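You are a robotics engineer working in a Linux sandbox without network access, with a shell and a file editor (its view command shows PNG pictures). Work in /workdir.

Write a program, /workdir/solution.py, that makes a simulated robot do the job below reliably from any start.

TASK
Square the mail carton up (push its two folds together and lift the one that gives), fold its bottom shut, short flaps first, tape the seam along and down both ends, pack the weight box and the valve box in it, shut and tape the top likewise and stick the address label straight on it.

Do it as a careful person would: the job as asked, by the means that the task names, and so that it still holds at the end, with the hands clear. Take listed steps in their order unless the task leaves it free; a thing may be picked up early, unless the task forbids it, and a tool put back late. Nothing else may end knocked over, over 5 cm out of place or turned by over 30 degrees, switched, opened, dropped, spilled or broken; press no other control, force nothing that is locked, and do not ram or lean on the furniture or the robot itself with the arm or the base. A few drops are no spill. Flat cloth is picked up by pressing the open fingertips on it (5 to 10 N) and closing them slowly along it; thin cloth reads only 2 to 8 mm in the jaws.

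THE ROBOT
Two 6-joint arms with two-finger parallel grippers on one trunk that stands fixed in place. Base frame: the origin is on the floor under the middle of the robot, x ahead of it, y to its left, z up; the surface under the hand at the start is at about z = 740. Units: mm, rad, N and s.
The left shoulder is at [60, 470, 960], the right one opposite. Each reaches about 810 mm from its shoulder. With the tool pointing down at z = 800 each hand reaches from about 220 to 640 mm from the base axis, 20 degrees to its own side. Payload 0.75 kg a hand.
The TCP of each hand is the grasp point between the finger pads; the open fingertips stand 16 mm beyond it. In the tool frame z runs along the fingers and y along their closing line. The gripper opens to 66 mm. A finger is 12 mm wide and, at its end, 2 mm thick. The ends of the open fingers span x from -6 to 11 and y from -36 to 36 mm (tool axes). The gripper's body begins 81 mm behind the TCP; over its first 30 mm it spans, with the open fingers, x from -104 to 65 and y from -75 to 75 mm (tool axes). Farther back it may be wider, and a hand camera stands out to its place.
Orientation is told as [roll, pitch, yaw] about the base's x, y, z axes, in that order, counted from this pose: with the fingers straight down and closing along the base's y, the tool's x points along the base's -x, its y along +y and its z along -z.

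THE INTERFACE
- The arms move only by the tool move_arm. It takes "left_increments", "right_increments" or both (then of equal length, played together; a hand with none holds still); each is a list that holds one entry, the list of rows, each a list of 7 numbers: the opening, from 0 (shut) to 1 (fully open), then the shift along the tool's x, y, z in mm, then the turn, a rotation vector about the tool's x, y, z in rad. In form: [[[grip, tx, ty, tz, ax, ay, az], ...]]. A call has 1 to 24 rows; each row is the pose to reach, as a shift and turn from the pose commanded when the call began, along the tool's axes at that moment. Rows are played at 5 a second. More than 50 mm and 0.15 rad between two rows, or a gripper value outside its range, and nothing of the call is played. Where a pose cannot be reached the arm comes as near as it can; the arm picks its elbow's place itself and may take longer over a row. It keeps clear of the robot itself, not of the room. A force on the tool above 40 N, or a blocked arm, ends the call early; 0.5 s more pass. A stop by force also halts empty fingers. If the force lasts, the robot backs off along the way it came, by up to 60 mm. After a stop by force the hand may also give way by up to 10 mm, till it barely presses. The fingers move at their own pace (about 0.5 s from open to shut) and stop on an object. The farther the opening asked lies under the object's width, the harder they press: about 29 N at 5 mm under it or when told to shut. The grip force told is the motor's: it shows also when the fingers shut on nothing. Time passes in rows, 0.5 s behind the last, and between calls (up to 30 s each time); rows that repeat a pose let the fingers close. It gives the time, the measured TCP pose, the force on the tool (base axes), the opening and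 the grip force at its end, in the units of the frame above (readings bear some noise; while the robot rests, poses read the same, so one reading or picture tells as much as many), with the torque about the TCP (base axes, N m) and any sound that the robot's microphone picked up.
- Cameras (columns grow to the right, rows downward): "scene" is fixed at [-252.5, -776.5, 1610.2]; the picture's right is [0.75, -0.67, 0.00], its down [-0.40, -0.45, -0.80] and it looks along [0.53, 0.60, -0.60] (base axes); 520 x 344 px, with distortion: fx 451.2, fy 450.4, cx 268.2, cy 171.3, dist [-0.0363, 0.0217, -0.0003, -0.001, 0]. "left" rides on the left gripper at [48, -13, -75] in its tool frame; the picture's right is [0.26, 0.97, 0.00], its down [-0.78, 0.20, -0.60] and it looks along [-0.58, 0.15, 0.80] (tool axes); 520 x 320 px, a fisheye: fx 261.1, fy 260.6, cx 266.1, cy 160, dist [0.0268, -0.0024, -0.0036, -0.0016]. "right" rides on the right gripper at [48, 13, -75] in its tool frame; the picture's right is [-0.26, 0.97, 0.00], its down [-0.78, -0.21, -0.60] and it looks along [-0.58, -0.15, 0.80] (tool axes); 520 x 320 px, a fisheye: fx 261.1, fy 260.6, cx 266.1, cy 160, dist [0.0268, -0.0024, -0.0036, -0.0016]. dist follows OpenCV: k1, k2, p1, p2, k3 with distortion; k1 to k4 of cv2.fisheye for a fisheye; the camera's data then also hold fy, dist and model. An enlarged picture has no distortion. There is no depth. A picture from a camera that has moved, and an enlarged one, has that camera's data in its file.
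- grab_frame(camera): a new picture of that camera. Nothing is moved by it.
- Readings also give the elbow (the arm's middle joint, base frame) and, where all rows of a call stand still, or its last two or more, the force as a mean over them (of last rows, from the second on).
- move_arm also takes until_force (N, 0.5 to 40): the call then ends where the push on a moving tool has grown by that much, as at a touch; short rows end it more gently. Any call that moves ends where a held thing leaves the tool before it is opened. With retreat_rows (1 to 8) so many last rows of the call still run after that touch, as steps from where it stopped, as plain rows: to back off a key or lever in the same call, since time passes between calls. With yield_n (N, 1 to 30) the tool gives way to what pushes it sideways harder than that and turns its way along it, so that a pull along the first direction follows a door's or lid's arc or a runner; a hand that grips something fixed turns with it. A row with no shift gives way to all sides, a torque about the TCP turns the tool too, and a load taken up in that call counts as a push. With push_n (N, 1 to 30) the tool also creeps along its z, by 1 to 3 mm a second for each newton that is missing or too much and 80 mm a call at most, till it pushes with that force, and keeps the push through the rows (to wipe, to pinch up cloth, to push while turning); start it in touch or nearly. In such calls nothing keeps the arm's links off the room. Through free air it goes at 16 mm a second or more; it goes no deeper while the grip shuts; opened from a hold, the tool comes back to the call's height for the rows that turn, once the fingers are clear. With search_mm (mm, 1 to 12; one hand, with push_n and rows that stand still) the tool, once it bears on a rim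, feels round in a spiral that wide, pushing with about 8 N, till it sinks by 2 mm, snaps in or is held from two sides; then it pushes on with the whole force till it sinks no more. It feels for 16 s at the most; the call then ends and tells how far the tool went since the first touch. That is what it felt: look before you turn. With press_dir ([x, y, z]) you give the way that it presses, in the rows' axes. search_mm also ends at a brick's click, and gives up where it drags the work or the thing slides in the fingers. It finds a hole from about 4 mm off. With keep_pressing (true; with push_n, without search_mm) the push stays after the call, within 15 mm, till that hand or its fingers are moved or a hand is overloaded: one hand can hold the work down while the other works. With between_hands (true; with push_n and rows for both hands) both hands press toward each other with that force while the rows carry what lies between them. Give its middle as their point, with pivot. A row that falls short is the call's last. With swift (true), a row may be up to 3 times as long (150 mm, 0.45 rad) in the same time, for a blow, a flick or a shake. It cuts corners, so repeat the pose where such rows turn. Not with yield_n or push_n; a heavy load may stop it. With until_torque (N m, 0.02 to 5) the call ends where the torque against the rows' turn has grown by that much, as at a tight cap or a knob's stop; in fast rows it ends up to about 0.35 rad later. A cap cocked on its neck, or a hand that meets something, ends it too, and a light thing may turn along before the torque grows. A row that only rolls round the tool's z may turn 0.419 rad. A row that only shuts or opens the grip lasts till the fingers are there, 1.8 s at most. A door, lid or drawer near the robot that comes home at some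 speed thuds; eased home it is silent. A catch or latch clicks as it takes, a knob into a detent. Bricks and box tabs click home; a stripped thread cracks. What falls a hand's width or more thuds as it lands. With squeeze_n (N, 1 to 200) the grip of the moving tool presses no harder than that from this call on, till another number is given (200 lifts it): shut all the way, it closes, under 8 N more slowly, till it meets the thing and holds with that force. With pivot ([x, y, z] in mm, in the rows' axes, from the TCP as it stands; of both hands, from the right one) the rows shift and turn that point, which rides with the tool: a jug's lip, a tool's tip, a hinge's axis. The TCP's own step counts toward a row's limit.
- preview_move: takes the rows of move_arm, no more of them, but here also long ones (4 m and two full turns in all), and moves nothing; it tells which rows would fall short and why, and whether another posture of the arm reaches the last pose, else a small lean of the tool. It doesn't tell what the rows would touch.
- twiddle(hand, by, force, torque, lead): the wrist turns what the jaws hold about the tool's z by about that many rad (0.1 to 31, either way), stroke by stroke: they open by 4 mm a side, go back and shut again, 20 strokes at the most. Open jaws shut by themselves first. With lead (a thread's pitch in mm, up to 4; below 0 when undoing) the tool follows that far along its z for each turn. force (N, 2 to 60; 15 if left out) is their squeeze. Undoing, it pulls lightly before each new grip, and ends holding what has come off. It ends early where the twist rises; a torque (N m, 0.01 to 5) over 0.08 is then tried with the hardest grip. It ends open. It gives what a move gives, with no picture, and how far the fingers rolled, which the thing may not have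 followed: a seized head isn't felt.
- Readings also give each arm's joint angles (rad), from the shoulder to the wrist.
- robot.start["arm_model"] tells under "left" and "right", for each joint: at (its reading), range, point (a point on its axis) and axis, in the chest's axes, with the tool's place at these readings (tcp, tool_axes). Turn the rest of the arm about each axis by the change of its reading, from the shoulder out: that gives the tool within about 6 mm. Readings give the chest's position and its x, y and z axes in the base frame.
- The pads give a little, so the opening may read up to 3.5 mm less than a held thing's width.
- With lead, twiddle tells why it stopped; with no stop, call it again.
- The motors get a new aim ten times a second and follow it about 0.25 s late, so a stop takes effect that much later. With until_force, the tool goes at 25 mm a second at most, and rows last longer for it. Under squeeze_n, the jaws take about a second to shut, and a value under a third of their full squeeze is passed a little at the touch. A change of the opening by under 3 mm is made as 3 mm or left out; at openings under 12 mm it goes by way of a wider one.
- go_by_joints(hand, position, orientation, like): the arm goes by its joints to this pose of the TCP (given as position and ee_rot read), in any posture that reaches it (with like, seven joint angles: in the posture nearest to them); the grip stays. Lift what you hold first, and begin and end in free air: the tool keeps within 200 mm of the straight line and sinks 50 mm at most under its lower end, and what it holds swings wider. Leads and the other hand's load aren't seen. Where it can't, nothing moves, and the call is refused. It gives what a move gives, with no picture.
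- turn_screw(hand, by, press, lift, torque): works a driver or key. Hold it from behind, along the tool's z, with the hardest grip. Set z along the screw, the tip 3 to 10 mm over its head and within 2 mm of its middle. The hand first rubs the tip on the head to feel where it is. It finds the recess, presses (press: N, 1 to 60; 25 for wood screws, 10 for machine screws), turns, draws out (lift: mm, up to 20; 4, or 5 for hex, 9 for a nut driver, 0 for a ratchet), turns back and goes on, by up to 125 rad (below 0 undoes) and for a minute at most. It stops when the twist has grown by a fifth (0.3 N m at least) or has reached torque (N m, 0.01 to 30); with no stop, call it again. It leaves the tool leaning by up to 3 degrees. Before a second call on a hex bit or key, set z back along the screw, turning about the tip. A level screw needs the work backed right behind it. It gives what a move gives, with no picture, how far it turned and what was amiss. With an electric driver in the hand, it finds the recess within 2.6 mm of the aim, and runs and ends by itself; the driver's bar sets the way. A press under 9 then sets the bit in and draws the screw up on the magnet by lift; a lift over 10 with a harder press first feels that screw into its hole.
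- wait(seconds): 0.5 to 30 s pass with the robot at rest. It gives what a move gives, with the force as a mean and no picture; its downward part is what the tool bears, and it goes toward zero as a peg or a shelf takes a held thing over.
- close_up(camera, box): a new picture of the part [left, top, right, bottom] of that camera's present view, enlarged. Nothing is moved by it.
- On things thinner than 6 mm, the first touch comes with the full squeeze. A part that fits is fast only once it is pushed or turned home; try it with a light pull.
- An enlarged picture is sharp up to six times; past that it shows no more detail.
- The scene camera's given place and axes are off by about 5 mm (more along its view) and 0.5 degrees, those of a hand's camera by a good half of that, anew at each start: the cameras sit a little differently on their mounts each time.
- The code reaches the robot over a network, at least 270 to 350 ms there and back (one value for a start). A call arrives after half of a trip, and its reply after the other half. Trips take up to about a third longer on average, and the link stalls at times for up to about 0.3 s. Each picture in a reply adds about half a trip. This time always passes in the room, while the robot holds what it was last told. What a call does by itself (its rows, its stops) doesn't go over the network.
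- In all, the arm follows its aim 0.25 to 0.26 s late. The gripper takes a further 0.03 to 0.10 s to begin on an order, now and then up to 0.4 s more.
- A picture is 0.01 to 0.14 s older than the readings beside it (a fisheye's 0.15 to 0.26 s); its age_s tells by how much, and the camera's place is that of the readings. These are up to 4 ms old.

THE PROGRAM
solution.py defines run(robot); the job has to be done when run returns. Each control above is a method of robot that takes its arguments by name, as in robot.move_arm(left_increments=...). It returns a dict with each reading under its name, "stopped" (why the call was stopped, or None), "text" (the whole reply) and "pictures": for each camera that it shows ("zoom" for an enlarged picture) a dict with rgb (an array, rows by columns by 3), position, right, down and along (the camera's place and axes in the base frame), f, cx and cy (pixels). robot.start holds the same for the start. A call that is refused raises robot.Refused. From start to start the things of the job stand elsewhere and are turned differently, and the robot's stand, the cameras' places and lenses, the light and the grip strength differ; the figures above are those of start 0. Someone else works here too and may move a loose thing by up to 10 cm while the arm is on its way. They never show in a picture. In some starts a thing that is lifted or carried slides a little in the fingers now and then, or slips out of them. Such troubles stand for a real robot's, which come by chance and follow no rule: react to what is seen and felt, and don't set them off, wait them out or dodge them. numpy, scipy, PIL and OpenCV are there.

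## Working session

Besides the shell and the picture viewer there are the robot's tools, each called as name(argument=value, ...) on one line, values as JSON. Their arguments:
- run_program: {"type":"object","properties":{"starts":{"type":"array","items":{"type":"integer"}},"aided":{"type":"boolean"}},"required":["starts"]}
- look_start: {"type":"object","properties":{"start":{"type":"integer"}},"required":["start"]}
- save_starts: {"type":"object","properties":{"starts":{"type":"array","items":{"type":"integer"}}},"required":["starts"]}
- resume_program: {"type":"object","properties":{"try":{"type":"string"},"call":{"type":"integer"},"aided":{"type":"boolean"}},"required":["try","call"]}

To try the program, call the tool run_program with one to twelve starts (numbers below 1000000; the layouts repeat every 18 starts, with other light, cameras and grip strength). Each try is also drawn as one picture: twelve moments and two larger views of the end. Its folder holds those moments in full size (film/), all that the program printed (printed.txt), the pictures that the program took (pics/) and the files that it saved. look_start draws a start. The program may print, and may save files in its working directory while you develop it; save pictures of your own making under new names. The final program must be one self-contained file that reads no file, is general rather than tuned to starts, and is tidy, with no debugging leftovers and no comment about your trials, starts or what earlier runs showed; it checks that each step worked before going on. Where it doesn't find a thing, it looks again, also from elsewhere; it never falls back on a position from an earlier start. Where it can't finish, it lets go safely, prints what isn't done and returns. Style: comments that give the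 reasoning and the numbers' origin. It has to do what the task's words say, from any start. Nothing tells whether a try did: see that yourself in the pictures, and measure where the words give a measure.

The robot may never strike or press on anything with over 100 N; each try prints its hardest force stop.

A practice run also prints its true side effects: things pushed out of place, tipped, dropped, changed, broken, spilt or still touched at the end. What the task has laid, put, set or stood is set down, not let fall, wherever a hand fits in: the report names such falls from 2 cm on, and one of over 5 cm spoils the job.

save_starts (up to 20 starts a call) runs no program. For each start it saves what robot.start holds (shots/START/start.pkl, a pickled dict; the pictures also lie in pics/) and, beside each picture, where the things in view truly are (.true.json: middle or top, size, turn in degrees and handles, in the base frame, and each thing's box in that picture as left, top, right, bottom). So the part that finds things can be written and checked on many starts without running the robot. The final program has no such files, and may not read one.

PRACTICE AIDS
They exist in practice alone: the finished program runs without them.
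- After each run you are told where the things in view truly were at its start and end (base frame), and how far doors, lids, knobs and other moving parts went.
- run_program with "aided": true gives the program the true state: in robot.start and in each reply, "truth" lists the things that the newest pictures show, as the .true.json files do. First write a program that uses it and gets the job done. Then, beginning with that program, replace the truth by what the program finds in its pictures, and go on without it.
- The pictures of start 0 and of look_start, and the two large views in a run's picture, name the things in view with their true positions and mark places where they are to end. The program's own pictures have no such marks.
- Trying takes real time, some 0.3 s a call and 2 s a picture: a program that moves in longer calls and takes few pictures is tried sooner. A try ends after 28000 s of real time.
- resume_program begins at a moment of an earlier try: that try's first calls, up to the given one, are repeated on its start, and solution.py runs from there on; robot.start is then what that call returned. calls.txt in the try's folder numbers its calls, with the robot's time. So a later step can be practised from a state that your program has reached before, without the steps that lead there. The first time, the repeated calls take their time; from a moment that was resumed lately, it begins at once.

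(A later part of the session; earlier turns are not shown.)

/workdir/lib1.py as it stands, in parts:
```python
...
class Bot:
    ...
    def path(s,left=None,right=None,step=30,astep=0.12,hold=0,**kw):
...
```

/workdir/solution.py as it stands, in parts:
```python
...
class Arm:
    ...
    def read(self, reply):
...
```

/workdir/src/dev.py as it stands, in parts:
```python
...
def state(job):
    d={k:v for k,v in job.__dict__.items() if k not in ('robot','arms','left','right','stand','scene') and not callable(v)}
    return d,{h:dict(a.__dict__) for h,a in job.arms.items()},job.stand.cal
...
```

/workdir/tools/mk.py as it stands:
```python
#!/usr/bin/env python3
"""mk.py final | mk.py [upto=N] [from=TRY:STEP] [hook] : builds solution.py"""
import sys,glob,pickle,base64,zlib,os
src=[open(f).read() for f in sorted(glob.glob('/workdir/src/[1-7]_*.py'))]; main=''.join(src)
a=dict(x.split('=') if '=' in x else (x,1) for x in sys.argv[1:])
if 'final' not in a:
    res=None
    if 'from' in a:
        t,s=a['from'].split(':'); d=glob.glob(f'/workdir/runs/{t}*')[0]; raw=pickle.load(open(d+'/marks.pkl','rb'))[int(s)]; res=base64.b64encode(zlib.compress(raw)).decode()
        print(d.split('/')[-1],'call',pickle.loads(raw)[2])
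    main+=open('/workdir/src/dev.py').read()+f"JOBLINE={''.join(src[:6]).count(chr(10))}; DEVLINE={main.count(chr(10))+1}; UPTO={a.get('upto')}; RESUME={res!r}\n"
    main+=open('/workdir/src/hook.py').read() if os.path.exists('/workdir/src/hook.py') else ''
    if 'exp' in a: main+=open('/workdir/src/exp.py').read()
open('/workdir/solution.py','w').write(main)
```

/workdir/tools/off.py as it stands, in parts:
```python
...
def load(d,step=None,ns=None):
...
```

```bash
cd /workdir && cat src/5_plan.py src/6_look.py src/3_things.py
```

```text
# ---------------------------------------------------------------------------- the planning

REST = {'left': vec(-0.18, -0.28, 1.9, 0, 1.52, -0.18), 'right': vec(-0.32, -0.25, 1.87, 0, 1.52, -0.32)}
AMPLE = 20        # mm of room beyond which one plan is as good as another


def slack(q):
    """Room left to a straight elbow in mm, and to the joints' ends and a straight wrist at 150 mm a rad."""
    if q is None:
        return -99
    reach = (UPPER + FOREARM) * (1 - np.cos(max(0, q[2] - CRANK) / 2))
    return min(reach - 1, 150 * min(margin(q) - 0.02, abs(q[4]) - 0.05))


def sampled(aims):
    yield aims[0]
    for a, b in zip(aims, aims[1:]):
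        w = turn_of(a.R.T @ b.R)
        n = 1 + int(max(np.linalg.norm(b.p - a.p) / 22, np.linalg.norm(w) / 0.2))
        for t in np.arange(1, n + 1) / n:
            yield Aim(a.p + (b.p - a.p) * t, a.R @ turn(w * t), b.grip)


def aims_of(path, name):
    return [aim for leg in path.values() for aim in leg.get(name, [])]


def best(options, room, cost=lambda option: 0, floor=-np.inf, ample=AMPLE):
    """The option with the most room for its cost, and that room.

    room(option, floor) counts up to `ample`, and may give up once it is under the floor.
    """
    options = sorted(options, key=cost)
    check(options, 'there is no free place')
    top, choice = floor - cost(options[0]), options[0]
    for option in options:
        if top >= ample - cost(option):
            break
        value = min(ample, room(option, top + cost(option))) - cost(option)
        if value > top:
            top, choice = value, option
    return choice, top + cost(choice)


class Planner(Rig):
    """Knows what stands on the table and keeps the hands clear of it."""

    def __init__(self, robot):
        super().__init__(robot)
        self.things = {}                                   # name: shape
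        self.loads = {}                                    # hand: points of what it holds, tool frame
        self.table = np.zeros(PLAN.shape[:2])              # how far inside the table's edge a cell is
        self.tall = np.full(PLAN.shape[:2], 999.0)         # how far from the leaflet's easel

    def obstacles(self, *but, other=None):
        """The things but those named; with `other`, also the hand that is not that one."""
        hands = [moved(hand(a.name, round(a.grip, 1))[0], a.p, a.R) for a in self.arms.values()
                 if other not in (None, a.name)]
        return joined(PLATFORM, *hands, *[body for name, body in self.things.items() if name not in but])

    def clearance(self, points, obstacles):
        easel = np.maximum(on_plan(self.tall, points), points[:, 2] - 1005).min()
        return min(easel, distance(points, obstacles))

    def rehearse(self, name, aims, obstacles=None, load=None, floor=-np.inf):
        """The least room that a hand has along its aims, and the joints it should begin with."""
        arm, poses = self.arms[name], list(sampled(aims))

        def reach(q, floor):
            room = slack(q)
            for pose in poses[1:]:
                if room <= max(floor, -99):
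                    break
                before, q = q, arm.joints(pose, q)
                room = min(room, slack(q) if q is not None and np.abs(q - before).max() < 1.5 else -99)
            return min(room, AMPLE)

        first = arm.joints(poses[0])
        if first is None:
            return -99, None
        flipped = arm.joints(poses[0], first * (1, 1, 1, 1, -1, 1) - np.pi * np.sign(first) * (0, 0, 0, 1, 0, 1))
        first, room = best((first, flipped), lambda q, top: reach(q, max(top, floor)))
        for pose in poses if obstacles else ():
            if room <= floor:
                break
            points = hand(name, round(pose.grip, 1))[1]
            if load is not None and pose.grip == 0:
                points = np.vstack([points, load])
            room = min(room, self.clearance(pose.p + points @ pose.R.T, obstacles))
        return room, first

    def judge(self, paths, obstacles, floor=-np.inf, load=None):
        """The least room on any of the paths; it looks at reach first, which is quicker."""
        room = AMPLE
        for against, path, name in product((None, obstacles), paths, SIDE):
            aims = aims_of(path, name)
            if aims and room > floor:
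                room = min(room, self.rehearse(name, aims, against, load, floor)[0])
        return room

    def travel(self, name, goal, grip=None):
        """Swings a hand to an aim or to joint readings by the shortest way that is clear."""
        arm = self.arms[name]
        if isinstance(goal, Aim):
            goal, grip = arm.joints(goal), goal.grip
        check(margin(goal) > 0.02, 'a place is out of reach')
        grip = arm.grip if grip is None else grip
        obstacles = self.obstacles(other=name)
        points = hand(name, round(max(grip, arm.grip), 1))[1]
        if name in self.loads:
            points = np.vstack([points, self.loads[name]])

        def room(q):
            p, R = arm.pose(q)
            placed = p + points @ R.T
            return min(self.clearance(placed, obstacles), placed[:, 2].min() - TABLE, 2 * AMPLE)

        def raised(q):
            p, R = arm.pose(q)
            home = unit((arm.shoulder - p) * (1, 1, 0))
            ups = [arm.joints(Aim(p + up * UP + back * home, R), q) for up, back in ((70, 0), (60, 70), (170, 70))]
            return [[]] + [[up] for up in ups if margin(up) > 0.1 and np.abs(up - q).max() < 1.2]

        ends = room(arm.q), room(goal)

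        def score(way, floor):
            value = AMPLE
            for a, b in zip([arm.q, *way], way):
                n = 2 + int(np.abs((b - a) * (3, 3, 3, 1, 1, 1)).max() / 0.2)
                for q in np.linspace(a, b, n)[1:]:
                    # The room asked for grows with the distance from either end, which may be tight.
                    wanted = min(2 * AMPLE, *[e + 40 * np.abs(q - end).max() for e, end in zip(ends, (arm.q, goal))])
                    value = min(value, AMPLE + room(q) - wanted)
                    if value <= floor:
                        return value
            return value

        ways = [a + via + b + [goal] for via in ([], [REST[name]]) for a in raised(arm.q) for b in raised(goal)]
        self.swing(name, best(ways, score, lambda way: np.abs(np.diff([arm.q, *way], axis=0)).max(1).sum())[0], grip)

    def approach(self, path, *names):
        """Brings the hands to their first aims of a path, in wrist postures that last through it."""
        for name in names or SIDE:
            aims = aims_of(path, name)
            if aims:
                room, q = self.rehearse(name, aims)
                check(room > -6, 'a place is out of reach')
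                self.travel(name, q, aims[0].grip)


# ---------------------------------------------------------------------------- the looking

# Postures to survey the table from. Two of each arm look along its own side. The others are spread
# so that their pictures of the flat carton fix the arm's offsets to about 1.5 mm at the fingertips.
SURVEY = {
    'left': [(-0.08, -0.03, 1.66, -0.6, 1.52, -1.55), (-0.67, 0.19, 1.37, -0.51, 1.26, -2.08),
             (-0.96, 0.65, 1.15, -0.33, 0.49, -1.96), (-1.3, 0.66, 0.83, 0.32, 1.83, -1.08),
             (-1.46, 0.78, 1.06, 0.94, 1.06, 0.06), (-1.16, -0.15, 2.29, 0.59, 0.54, -0.83),
             (-0.51, 0.43, 1.68, -0.98, 1.27, -0.19), (-0.82, 0.79, 0.95, -0.75, 1.56, 1.01),
             (-0.78, 0.22, 2.02, -1.25, 0.48, 1.38)],
    'right': [(-0.55, -0.79, 2.49, 0.64, 0.98, -2.17), (0.4, 0.35, 1.75, 0.75, 1.72, -1.4),
              (1.18, 0.47, 1.37, -0.57, 1.35, -0.66), (1.39, -0.2, 2.41, -1.25, 0.89, -1.99),
              (0.78, 0.4, 1.54, -0.43, 1.66, 1.2), (-0.11, 0.12, 2.0, 0.2, 1.52, -0.02),
              (-0.52, -0.52, 2.38, 1.01, 1.27, 0.62), (-0.07, -0.1, 1.74, 0.59, 1.6, 1.42),
              (-0.61, 0.22, 1.33, 0.49, 1.95, 0.99)]}
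ANYWHERE = vec(50, 50, 0.3)       # spread of a pose that the pictures alone are to settle
SEEN = {'carton': flat, 'weight box': partial(box_seen, 'weight box'), 'valve box': partial(box_seen, 'valve box'),
        'label': label, 'tape gun': gun}


class Looker(Planner):
    """Finds the things and keeps their poses in self.x."""

    def __init__(self, robot):
        super().__init__(robot)
        self.stand = Stand()
        self.first = {name: View(picture, self.arms.get(name, self.stand))
                      for name, picture in robot.start['pictures'].items()}
        self.x = {}
        self.height = None        # of the carton's middle, once it stands
        self.tries = 0            # how often the present step has failed

    def view(self, camera):
        picture = self.take(self.robot.grab_frame(camera=camera))['pictures'][camera]
        return View(picture, self.arms.get(camera, self.stand))

    def close_up(self, point, radius):
        uv = self.first['scene'].pixels(point + radius * np.vstack([EYE, -EYE]))[0]
        size = vec(*self.first['scene'].hue.shape[1::-1])
        box = np.r_[np.clip(uv.min(0) - 12, 0, size - 60), np.clip(uv.max(0) + 12, 60, size)]
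        return View(self.robot.close_up(camera='scene', box=[int(v) for v in box])['pictures']['zoom'], self.stand)

    def model(self, name):
        if name != 'carton':
            return SEEN[name]
        return partial(standing, height=self.height) if self.height else lying

    def place(self, name, x):
        self.x[name] = x = vec(*x)
        if name == 'carton':
            self.things[name] = solid(self.model(name)(x), x[2])
        else:
            self.things[name] = box(name, x) if name in BOXES else feeder(x) if name == 'label' else gun(x, GUN_BULK)

    def survey(self):
        for name in SIDE:
            self.swing(name, [REST[name]], 1)
        views = [self.view('scene')]
        for name, postures in SURVEY.items():
            for q in postures:
                self.swing(name, [vec(*q) + (0.06 * self.tries, 0, 0, 0, 0, 0)], 1)
                views.append(self.view(name))
            self.swing(name, [REST[name]], 1)
        self.calibrate(views + [self.view('scene')])

    def calibrate(self, views):
        """Fits the offsets of arms and cameras together with the things, and maps the table."""
        change = np.linalg.norm(cv2.GaussianBlur(views[0].hue - views[-1].hue, (0, 0), 1.5), axis=2)
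        check(cv2.erode(np.uint8(change > 0.15), np.ones((3, 3))).sum() < 600, 'something moved during the survey')
        x = {}

        def together(start, gates):
            def model(v):
                self.left.cal, self.right.cal, self.stand.cal = np.split(v[:36], (15, 30))
                return [SEEN[name](pose) for name, pose in zip(x, v[36:].reshape(-1, 3))]

            poses = np.concatenate(list(x.values()))
            found = fit(views, model, np.r_[np.zeros(36), poses],
                        np.r_[Arm.SPREAD, Arm.SPREAD, Stand.SPREAD, np.tile(ANYWHERE, len(x))], np.r_[start, poses], gates)
            x.update(zip(list(x), found.x[36:].reshape(-1, 3)))
            check(found.points > 1500 and found.wrong < 0.06, 'the pictures of the table disagree')
            return found.x[:36]

        self.left.cal, self.right.cal, self.stand.cal = np.split(np.zeros(36), (15, 30))
        x['carton'] = search(views, flat, np.arange(-0.8, 1, 0.08), around(vec(420, -100), 300))
        offsets = together(np.zeros(36), (40, 30, 24, 16, 10, 6, 4, 3, 3))
        beside = (depth(footprint(flat(x['carton']), PLAN[0, 0], PLAN.shape[:2])) < -15) & (PLAN[..., 0] < 720)
        left = PLAN[..., 1] > x['carton'][1]
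        half_turn = np.arange(-1.5, 1.6, 0.1)
        for name in ('weight box', 'valve box', 'label', 'tape gun'):
            start = search(views, SEEN[name], half_turn, beside & (~left if name == 'tape gun' else left))
            found = find(views, SEEN[name], [start], ANYWHERE)
            check(sure(found), f'the {name} is not to be seen')
            x[name] = found.x
        together(offsets, (6, 4, 3, 3))
        for name, pose in x.items():
            self.place(name, np.r_[pose, 0.035] if name == 'carton' else pose)
        # The table is where two views show it or a known thing lies; behind that stands the easel.
        known = np.any([footprint(body, PLAN[0, 0], PLAN.shape[:2]) for body in self.things.values()], 0)
        seen = np.uint8((votes(views, 'table', TABLE) >= 2) | known)
        seen = filled(cv2.morphologyEx(seen, cv2.MORPH_CLOSE, np.ones((9, 9)), borderValue=0))
        self.table = depth(seen)
        self.tall = -depth(~seen & (PLAN[..., 0] > 560))

    def outlook(self, name, point, away):
        """Brings a hand's camera to look down at a point from `away` mm; each new try, from elsewhere."""
        arm, lens = self.arms[name], self.first[name]
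        bearing = np.arctan2(*(point - arm.shoulder)[1::-1])
        obstacles = self.obstacles(other=name)

        def aim(option):
            R = rz(bearing + option[0]) @ ry(-option[1]) @ DOWN
            return Aim(point - R @ (lens.origin + away * lens.axes[:, 2]), R, 1)

        wanted = 0.5 * np.sin(2.1 * self.tries)
        option, room = best(product(np.arange(-5, 6) * 0.25, (-0.15, 0, 0.15, 0.3, 0.45, 0.6)),
                            lambda option, floor: self.rehearse(name, [aim(option)], obstacles, None, floor)[0],
                            lambda option: 4 * abs(option[0] - wanted) + 6 * abs(option[1]))
        if room > 5:
            self.travel(name, aim(option))

    def look(self, name, *hands, stay=()):
        """Finds a thing anew, from outlooks of some hands and from where others `stay`."""
        x, model = self.x[name], self.model(name)
        points = corners(model(x)).reshape(-1, 3)
        point, radius = (points.min(0) + points.max(0)) / 2, np.ptp(points, axis=0).max() / 2
        for hand_name in hands:
            self.outlook(hand_name, point, 200 + radius)
        views = [self.view(hand_name) for hand_name in hands + stay] + [self.close_up(point, radius + 60)]
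        guesses, spread = [x], np.r_[ANYWHERE, (0.06, 0.1, 0.4, 0.4) if self.height else (0.4,)][:len(x)]
        if len(x) > 3 and hands:          # card springs back, by more or less than expected
            guesses += [np.r_[x[:3], a] for a in (0.035, 0.5, 1, 1.5)] if len(x) == 4 else [
                np.r_[x[:5], a, a] for a in (-0.4, 0, 0.9, 1.55)]
        found = find(views, model, guesses, spread)
        check(sure(found), f'the {name} is not to be seen')
        self.place(name, found.x)
        return self.x[name]

    def glance(self, name, *hands):
        """A last look from where the hands are, since someone may have moved the thing."""
        before = self.x[name]
        x = self.look(name, stay=hands)
        check(np.linalg.norm(x[:2] - before[:2]) < 12 and abs(x[2] - before[2]) < 0.12, f'the {name} has moved')
        return x

# ---------------------------------------------------------------------------- the things
# All sizes are measured on the things. A pose x begins with x, y and yaw on the table.

EYE = np.eye(3)
CARD = 3.5                    # thickness of the card
WIDE, LONG = 85, 120          # half the carton between its creases, across and along the seam
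DEEP = {'long': 51, 'short': 47}      # from its middle to the creases of the flaps
FLAP = 86
FACE = DEEP['long'] + CARD / 2        # from its middle to a shut face
END = LONG + CARD                     # ... to the outside of an end wall
RIM = DEEP['long'] + FLAP             # ... and to the edge of an open flap
BOTTOM_UP, UPRIGHT = TABLE + RIM - 1, TABLE + FACE     # heights of its middle


def carton_blocks(shear, upper=(0, 0, 0), lower=(0, 0, 0)):
    """The carton with z along its tube and y along the seam; shear 0 is square, -pi/2 flat.

    upper and lower give how far the short flaps, the long flap at +x and that at -x are folded in.
    """
    across = vec(np.cos(shear), np.sin(shear), 0)
    blocks = []
    for s in (1, -1):
        walls = (('long', s * WIDE * across, rz((1 - s) * np.pi / 2), LONG - 0.4, 1 + (s < 0)),
                 ('short', vec(0, s * LONG, 0), rz(shear + s * np.pi / 2), WIDE - 2.4, 0))
        for kind, inner, R, half, k in walls:         # R's x is the wall's outward normal
            middle = inner + R[:, 0] * CARD / 2
            blocks.append((middle, R, (CARD / 2, half + 1, DEEP[kind])))
            for end, folds in ((1, upper), (-1, lower)):
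                F = R @ ry(-end * folds[k])
                blocks.append((middle + end * (DEEP[kind] * UP + FLAP / 2 * F[:, 2]), F,
                               (CARD / 2, half - 1, FLAP / 2)))
    return blocks


def lying_middle(x):
    """Middle and axes of the carton as it lies on its front wall, bottom towards the robot.

    x holds the pose of the front wall and the angle by which the carton is open.
    """
    R = rz(x[2]) @ ry(-np.pi / 2)
    return vec(x[0], x[1], TABLE) + R @ vec(CARD + WIDE * np.sin(x[3]), -WIDE * np.cos(x[3]), 0), R


def lying(x):
    return shape(carton_blocks(x[3] - np.pi / 2), *lying_middle(x), 'card')


def flat(x):
    return lying((*x[:3], 0.035))        # the folds keep it 2 degrees open


def standing(x, height):
    """The carton on end; x goes on with its shear and the folds of its upper flaps."""
    lower = (np.pi / 2,) * 3 if height == UPRIGHT else (0, 0, 0)
    return shape(carton_blocks(x[3], x[4:7], lower), vec(x[0], x[1], height), rz(x[2]), 'card')


def solid(body, yaw):
    """One block round the whole shape."""
    points = corners(body).reshape(-1, 3) @ rz(yaw)
    low, high = points.min(0), points.max(0)
    return shape([((low + high) / 2, EYE, (high - low) / 2)], ZERO, rz(yaw))


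BOXES = {'weight box': ('blue', vec(120, 55, 36)), 'valve box': ('yellow', vec(110, 52, 40))}


def box(name, x, base=TABLE, less=0):
    colour, size = BOXES[name]
    return shape([((size - less)[2] / 2 * UP, EYE, (size - less) / 2)], vec(x[0], x[1], base), rz(x[2]), colour)


def box_seen(name, x, base=TABLE):
    return box(name, x, base, vec(0.7, 0.7, 3.3))      # its colour ends short of its edges


LABEL_Z = TABLE + 75          # height of the label on its feeder
LABEL_HALF = vec(57, 38, 0.3)


def label(x, z=LABEL_Z):
    """The label, whose white blooms by 1 mm; its x points from the free end into the feeder."""
    return shape([(ZERO, EYE, LABEL_HALF + (1, 1, 0))], vec(x[0], x[1], z - 1), rz(x[2]), 'white')


def feeder(x):
    """The feeder and the label's free end, which is rigid and must not be pressed on."""
    return shape([((26, 0, -37.5), EYE, (59, 60, 37.5)), (ZERO, EYE, LABEL_HALF + 4 * UP)],
                 vec(x[0], x[1], LABEL_Z), rz(x[2]))


# The tape gun's frame: x towards its nose, z along the roller's axis, up as it lies.
GUN_Z = TABLE + 29
ROLLER = vec(141, -50.5, 0)           # the roller's middle
ROLLER_R = 12
HANDLE = ((-88, -17, 0), EYE, (62.5, 10, 13.5))
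HUB = [((36, 10.5, 25), rz(a), (36, 7.2, 0.5)) for a in np.arange(8) * np.pi / 8]      # a disc
GUN_RED = shape([HANDLE] + HUB, ZERO, EYE, 'red')
GUN_BULK = shape([HANDLE, ((120, -38, 0), EYE, (33, 25, 29))]
                 + [((37, 10, 0), rz(a), (53, 22, 29)) for a in np.arange(4) * np.pi / 4], ZERO, EYE)


def gun(x, part=GUN_RED):
    return moved(part, vec(x[0], x[1], GUN_Z), rz(x[2]))


PLATFORM = shape([((0, 0, 805), EYE, (181, 700, 34))], ZERO, EYE)      # the robot's own, with its margin


@lru_cache(None)
def hand(name, grip):
    """A gripper in its tool frame: rail, housing, camera, wrist and the tapering fingers."""
    jaw, lens = 33 * grip, -13 * SIDE[name]
    spans = [((-25, -75, -111), (25, 75, -81)), ((-104, -22, -135), (-25, 22, -85)),
             ((25, lens - 9, -100), (62, lens + 9, -66)), ((-32, -32, -230), (32, 32, -111))]
    for tip, root, half, thick in ((16, 0, 7, 5), (0, -15, 9, 10), (-15, -32, 12, 17), (-32, -50, 15, 24),
                                   (-50, -81, 20, 38)):
        spans += [((-half, jaw, root), (half, jaw + thick, tip)), ((-half, -jaw - thick, root), (half, -jaw, tip))]
    body = shape([(np.add(a, b) / 2, EYE, np.subtract(b, a) / 2) for a, b in spans], ZERO, EYE)
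    return body, cloud(body)
```

```bash
cd /workdir && cat src/2_see.py; cat tools/sum.sh; cat tools/fake.py; cat tools/ed.py
```

```text
# ---------------------------------------------------------------------------- the vision

class Stand:
    """The scene camera's mount; `cal` holds its turn and shift."""
    SPREAD = np.r_[[0.009] * 3, [6] * 3]

    def __init__(self):
        self.cal = np.zeros(6)

    def place(self, view):
        return view.origin + self.cal[3:], turn(self.cal[:3]) @ view.axes


class View:
    """A picture, sorted into the colours of the things, and the camera that took it."""

    def __init__(self, picture, mount):
        self.mount = mount
        self.origin = np.array(picture['position'])
        self.axes = np.column_stack([picture[k] for k in ('right', 'down', 'along')])
        if isinstance(mount, Arm):
            p, R = mount.told
            self.q, self.origin, self.axes = mount.now, R.T @ (self.origin - p), R.T @ self.axes
        self.focal = vec(picture['f'], picture.get('fy', picture['f']))
        self.middle = vec(picture['cx'], picture['cy'])
        self.fisheye = picture.get('model') == 'fisheye'
        k = np.r_[picture.get('dist', []), np.zeros(5)]
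        self.dist = k[:4] if self.fisheye else k[:2]       # the other terms are under 0.3 px
        # Log colour ratios hardly change with the light. The cast is taken out by the teal table,
        # whose ratios are green/red 0.32 and blue/green -0.025.
        r, g, b = np.log(cv2.GaussianBlur(np.float32(picture['rgb']), (0, 0), 0.7) + 2).transpose(2, 0, 1)
        gr, bg = g - r, b - g
        teal = (gr > 0.19) & (np.abs(bg) < 0.17) & (g > 4.2)
        if teal.sum() > 1500:
            gr = gr - np.clip(np.median(gr[teal]) - 0.32, -0.04, 0.08)
            bg = bg - np.median(bg[teal]) - 0.025
        level = np.median(g[teal]) if teal.any() else 5.0
        self.hue = np.dstack([gr, bg, 0.1 * g])
        lit = g > 3.3
        white = (np.abs(gr) < 0.13) & (np.abs(bg + 0.01) < 0.1) & (g > min(level + 0.08, 5.48))
        self.mask = {'table': lit & (gr > 0.19) & (np.abs(bg + 0.025) < 0.15),
                     'card': lit & (gr < 0.08) & (gr > -0.55) & (bg < -0.17) & (bg > -0.5),
                     'yellow': lit & (gr < 0.15) & (gr > -0.35) & (bg <= -0.5),
                     'blue': lit & (gr > 0.2) & (bg > 0.24),
                     'red': lit & (gr < -0.5) & (bg > -0.3),
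                     'white': filled(cv2.morphologyEx(np.uint8(white), cv2.MORPH_CLOSE, np.ones((3, 3))))}
        self.dark = (np.abs(gr) < 0.19) & (np.abs(bg) < 0.17) & (g < level - 0.3) | ~lit
        self.outlines = {}

    def place(self):
        return self.mount.place(self)

    def stretch(self, r):
        return 1 + sum(k * r ** (2 * i + 2) for i, k in enumerate(self.dist))

    def pixels(self, points):
        """Where points of the base frame show, and whether they are inside the picture."""
        origin, axes = self.place()
        d = (points - origin) @ axes
        off = np.hypot(d[:, 0], d[:, 1]) + 1e-9
        angle = np.minimum(np.arctan2(off, d[:, 2]), 1.3)
        r = angle if self.fisheye else np.tan(np.minimum(angle, 0.9))
        uv = self.middle + self.focal * d[:, :2] * (r * self.stretch(r) / off)[:, None]
        size = vec(*self.hue.shape[1::-1])
        return uv, (angle < 1.15) & ((uv > 1) & (uv < size - 2)).all(1)

    def rays(self, uv):
        """Unit rays of pixels, in the camera's axes."""
        xy = (uv - self.middle) / self.focal
        r = seen = np.linalg.norm(xy, axis=1) + 1e-9
        for _ in range(6):
            r = seen / self.stretch(r)
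        angle = r if self.fisheye else np.arctan(r)
        return np.column_stack([xy * (np.sin(angle) / seen)[:, None], np.cos(angle)])

    def shows(self, mask, points):
        uv, inside = self.pixels(points)
        u, v = np.where(inside[:, None], uv + 0.5, 0).astype(int).T
        return inside & mask[v, u]

    def outline(self, colour):
        """Rays along a colour's border and their outward directions.

        Only borders against what lies behind the thing count, so an arm in front adds no edge.
        """
        if colour not in self.outlines:
            mask = self.mask[colour]
            behind = {'white': ~mask, 'red': ~mask & ~self.dark}.get(colour, self.mask['table'])
            v, u = np.nonzero(mask & (cv2.erode(np.uint8(mask), np.ones((3, 3))) == 0))
            soft = cv2.GaussianBlur(np.float32(mask), (0, 0), 1.5)
            normal = unit(np.column_stack([-g[v, u] for g in np.gradient(soft)[::-1]]) + 1e-9)[::3]
            uv = np.column_stack([u, v])[::3]
            steps = np.arange(-3, 4.6, 0.5)
            line = (uv[:, None] + steps[:, None] * normal[:, None]).transpose(2, 0, 1)[::-1]
            good = (map_coordinates(np.uint8(mask), line[:, :, :3], order=0).all(1)
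                    & map_coordinates(np.uint8(behind), line[:, :, -2:], order=0).all(1))
            uv, normal = uv[good], normal[good]
            hue = np.dstack([map_coordinates(self.hue[..., c], line[:, good], order=1) for c in range(3)])
            hue = hue - hue[:, :1]
            share = np.einsum('nsc,nc->ns', hue, hue[:, -1]) / ((hue[:, -1] ** 2).sum(1)[:, None] + 1e-9)
            # The edge lies where the colour is half way over, to a fraction of a pixel.
            uv = uv + normal * (steps[-1] + 0.25 - 0.5 * np.clip(2 * share - 0.5, 0, 1).sum(1))[:, None]
            along = self.rays(uv + normal[:, ::-1] * (-1, 1)) - self.rays(uv)
            self.outlines[colour] = self.rays(uv), unit(np.cross(along, self.rays(uv)))
        return self.outlines[colour]


def filled(mask):
    outer = cv2.findContours(mask, cv2.RETR_EXTERNAL, cv2.CHAIN_APPROX_SIMPLE)[0]
    return cv2.drawContours(np.zeros_like(mask), outer, -1, 1, -1) > 0


# A shape is a union of blocks: arrays of their middles, axes and half sizes.
Shape = namedtuple('Shape', 'middle axes half colour')
CORNERS = np.array([(x, y, z) for x in (-1, 1) for y in (-1, 1) for z in (-1, 1)], float)
EDGE_MIDDLES = np.array([np.roll((0, a, b), k) for k in range(3) for a in (-1, 1) for b in (-1, 1)], float)


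def shape(blocks, p, R, colour=None):
    """Blocks given as (middle, axes, half sizes) in a thing's own frame, put at its pose."""
    middle, axes, half = (np.array(part, float) for part in zip(*blocks))
    return moved(Shape(middle, axes, half, colour), p, R)


def joined(*bodies):
    return Shape(*(np.concatenate([body[k] for body in bodies]) for k in range(3)), bodies[0].colour)


def moved(body, p, R):
    return body._replace(middle=p + body.middle @ R.T, axes=R @ body.axes)


def corners(body):
    return body.middle[:, None] + np.einsum('nij,nkj->nki', body.axes, CORNERS * body.half[:, None])


def cloud(body):
    """Points on the faces of a shape's blocks, 20 mm apart at most."""
    points = []
    for middle, axes, half in zip(*body[:3]):
        grid = np.stack(np.meshgrid(*[np.linspace(-1, 1, 2 + int(h / 10)) for h in half]), -1).reshape(-1, 3)
        points.append(middle + (grid[np.abs(grid).max(1) == 1] * half) @ axes.T)
    return np.vstack(points)


def distance(points, body):
    """From the nearest of the points to the shape; negative inside it."""
    d = np.abs((points - body.middle[:, None]) @ body.axes) - body.half[:, None]
    return (np.linalg.norm(np.maximum(d, 0), axis=2) + np.minimum(d.max(2), 0)).min()


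def edge_planes(body, eye, block, point, along):
    """Rays from the eye to points on the blocks' edges, and the planes through eye and edge."""
    ray = body.middle[block] + np.einsum('nij,nj->ni', body.axes[block], point * body.half[block]) - eye
    return unit(ray), unit(np.cross(ray, np.einsum('nij,nj->ni', body.axes[block], along)))


def silhouette(body, eye):
    """Points every 6 mm on those edges that bound the shape as seen from the eye."""
    local = np.einsum('nji,nj->ni', body.axes, eye - body.middle)
    facing = (local[:, None] * EDGE_MIDDLES > body.half[:, None]).sum(2)
    block, edge = np.nonzero(facing == 1)
    along = 1 - np.abs(EDGE_MIDDLES[edge])
    count = 1 + ((along * body.half[block]).sum(1) / 3).astype(int)
    t = np.concatenate([(2 * np.arange(n) + 1) / n - 1 for n in count])
    block, edge, along = (np.repeat(a, count, 0) for a in (block, edge, along))
    point = EDGE_MIDDLES[edge] + t[:, None] * along
    ray, normal = edge_planes(body, eye, block, point, along)
    outward = np.sign(np.einsum('ni,ni->n', normal, eye - body.middle[block]))[:, None]
    # A ray 2.5 mm beside a true outline point misses every block.
    beside = ray + normal * outward * 2.5 / np.linalg.norm(local, axis=1).mean()
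    slope = 1 / (np.einsum('bji,nj->nbi', body.axes, beside) + 1e-12)
    near, reach = -local * slope, body.half * np.abs(slope)
    free = ((near - reach).max(2) > (near + reach).min(2)).all(1)
    return block[free], point[free], (along * outward)[free]


Fit = namedtuple('Fit', 'x sigma points wrong')
PIXEL = 260       # errors are counted in pixels of a hand camera


def fit(views, model, prior, spread, start=None, gates=(12, 8, 5, 3, 3)):
    """Fits model(x), a list of shapes, to the outlines of their colours in all views.

    Each outline point is paired with the nearest silhouette point that faces the same way, within
    a gate that narrows. Gives x, its standard errors, the number of points that agree and the
    share of the shapes through which the table shows, which is near 0 if the fit is right.
    """
    x = np.array(prior if start is None else start, float)
    for gate in gates:
        pairs = []
        for (n, body), view in product(enumerate(model(x)), views):
            rays, normals = view.outline(body.colour)
            eye, axes = view.place()
            edges = silhouette(body, eye)
            if len(rays) and len(edges[0]):
                ray, normal = (a @ axes for a in edge_planes(body, eye, *edges))
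                scale = PIXEL if view.fisheye else 2 * PIXEL      # the scene camera is farther off
                far, k = cKDTree(np.hstack([ray * scale, normal * gate])).query(
                    np.hstack([rays * scale, normals * gate]))
                near = (far < gate + 3) & (np.einsum('ni,ni->n', normal[k], normals) > 0.8)
                if near.any():
                    pairs.append((n, view, rays[near] * scale, [e[k[near]] for e in edges]))

        def errors(x):
            bodies, places = model(x), {view: view.place() for view in views}
            return np.concatenate([[]] + [
                np.einsum('ni,ni->n', edge_planes(bodies[n], places[view][0], *edges)[1] @ places[view][1], rays)
                for n, view, rays, edges in pairs])

        error = errors(x)
        slopes = np.column_stack([(errors(x + d) - error) * 1e3 for d in np.diag(spread) / 1e3])
        # The points of one outline share their errors, so an outline counts for 40 of them at most.
        trust = np.concatenate([[]] + [np.full(len(pair[2]), 40 / (40 + len(pair[2]))) for pair in pairs])
        change = np.zeros(len(x))
        for _ in range(4):
            weight = trust / (1 + ((error + slopes @ change) * 3 / gate) ** 2) * min(1, 6 / gate) ** 2
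            normal_matrix = slopes.T @ (slopes * weight[:, None]) + np.eye(len(x))
            change = -np.linalg.solve(normal_matrix, slopes.T @ (weight * error) + (x - prior) / spread)
        x = x + change * spread
    table = own = 0.1
    for body, view in product(model(x), views):
        inner = (body.middle[:, None] + 0.75 * (corners(body) - body.middle[:, None])).reshape(-1, 3)
        table += view.shows(view.mask['table'], inner).sum()
        own += view.shows(view.mask[body.colour], inner).sum()
    return Fit(x, np.sqrt(np.diag(np.linalg.inv(normal_matrix))) * spread,
               int((np.abs(error + slopes @ change) < 1.5).sum()), table / (table + own))


CELL = 4          # mm a cell in plans of the table, which cover all that the arms reach
PLAN = np.dstack(np.meshgrid(np.arange(120, 860, CELL), np.arange(-900, 800, CELL), indexing='ij'))


def votes(views, colour, z):
    """For each cell of the plan, in how many views its point at height z has the colour."""
    points = np.column_stack([PLAN.reshape(-1, 2), np.full(PLAN.size // 2, z)])
    return sum(np.float32(v.shows(v.mask[colour], points)) for v in views).reshape(PLAN.shape[:2])


def footprint(body, origin, size):
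    """The cells that a shape covers, in a plan whose first cell lies at the origin."""
    plan = np.zeros(size, np.uint8)
    for block in corners(body):
        cv2.fillConvexPoly(plan, cv2.convexHull(np.int32((block[:, 1::-1] - origin[::-1]) / CELL + 0.5)), 1)
    return filled(plan)


def search(views, model, yaws, zone):
    """Rough x, y and yaw of a thing: where, in the zone, its footprint best covers its colour."""
    body = model(vec(0, 0, 0))
    points = corners(body).reshape(-1, 3)
    z = (points[:, 2].min() + points[:, 2].max()) / 2
    own, table = votes(views, body.colour, z), votes(views, 'table', z)
    evidence = (own - table) / (own + table + 0.5)
    n = int(np.linalg.norm(points[:, :2], axis=1).max() / CELL) + 6
    best = []
    for yaw in yaws:
        inside = footprint(model(vec(0, 0, yaw)), vec(-n, -n) * CELL, (2 * n + 1,) * 2)
        ring = (cv2.dilate(np.uint8(inside), np.ones((9, 9))) > 0) & ~inside
        score = cv2.filter2D(evidence, -1, np.float32(inside / inside.sum() - 0.4 * ring / ring.sum()),
                             borderType=cv2.BORDER_CONSTANT)
        score[~zone] = -9
        best.append((score.max(), *PLAN.reshape(-1, 2)[score.argmax()], yaw))
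    return vec(*max(best)[1:])


def find(views, model, guesses, spread):
    """The fit that most points agree with, from each guess and from a search round the first."""
    x = guesses[0]
    moved_to = search(views, lambda p: model(np.r_[p, x[3:]]), x[2] + np.arange(-7, 8) * 0.11, around(x, 160))
    fits = [fit(views, lambda x: [model(x)], guess, spread, gates=(24, 16, 10, 6, 4, 3, 3))
            for guess in [*guesses, np.r_[moved_to, x[3:]]]]
    return max(fits, key=lambda f: f.points * (1 - f.wrong) ** 4)


def sure(found):
    return found.points > 40 and found.wrong < 0.12 and found.sigma[:2].max() < 2.5 and found.sigma[2] < 0.025


def around(p, radius):
    return np.linalg.norm(PLAN - p[:2], axis=2) < radius


def depth(mask):
    """For each cell of the plan, how far inside the mask it lies; negative outside it."""
    inside, outside = (cv2.distanceTransform(np.uint8(m), cv2.DIST_L2, 5) for m in (mask, ~mask))
    return (inside - outside) * CELL


def on_plan(plan, points):
    cells = np.clip((points[:, :2] - PLAN[0, 0]) / CELL + 0.5, 0, vec(*plan.shape) - 1).astype(int)
    return plan[cells[:, 0], cells[:, 1]]


#!/bin/bash
# sum.sh RUN [regex] : the marked lines of each start's log
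for d in $(ls -d /workdir/runs/$1_*/ | sort -V); do echo "## $(basename $d)"; grep -E "${2:-TROUBLE|FAILED|Error|STOPPED|END}" $d/log.txt | cut -c1-${3:-200}; done
from off import *
class Rob0:
    def __init__(s): s.start=pickle.load(open('/workdir/shots/3/start.pkl','rb'))
def layout(s,cls=None):
    J=(cls or Looker)(Rob0()); x,J.table,J.tall,J.left.cal,J.right.cal,J.stand.cal=pickle.load(open(f'/workdir/cal/s{s}.pkl','rb'))
    for k,v in x.items(): J.place(k,v)
    return J
def sub(p,*pairs):
    p='/workdir/src/'+p; s=open(p).read()
    for a,b in zip(pairs[::2],pairs[1::2]):
        assert s.count(a)==1,(p,a,s.count(a)); s=s.replace(a,b)
    open(p,'w').write(s)
def between(p,a,b,new):
    p='/workdir/src/'+p; s=open(p).read(); assert s.count(a)==1,(a,s.count(a)); i=s.index(a); j=s.index(b,i+1) if b else len(s)
    open(p,'w').write(s[:i]+new+s[j:])
```

```bash
cd /workdir && sed -i "s/('robot','arms','left','right','stand','scene')/('robot','arms','left','right','stand','first')/" src/dev.py && cat > tools/smoke.py <<'E'
import runpy,pickle,os,sys
os.makedirs('/tmp/smoke',exist_ok=True); os.chdir('/tmp/smoke')
if os.path.exists('log.txt'): os.remove('log.txt')
class Stop(Exception): pass
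class R:
    class Refused(Exception): pass
    start=pickle.load(open('/workdir/shots/3/start.pkl','rb'))
    def __getattr__(s,n):
        def f(**k): raise Stop('first call '+n)
        return f
g=runpy.run_path('/workdir/solution.py')
try: g['run'](R())
except Stop as e: print('ok',e)
if os.path.exists('log.txt'): print(open('log.txt').read().strip().split('\n')[-1])
E
python3 tools/mk.py upto=5 && python3 tools/smoke.py
```

```text
Stop: first call move_arm
```

```bash
cd /workdir && python3 tools/mk.py upto=8 && python3 tools/smoke.py
```

```text
Stop: first call move_arm
```

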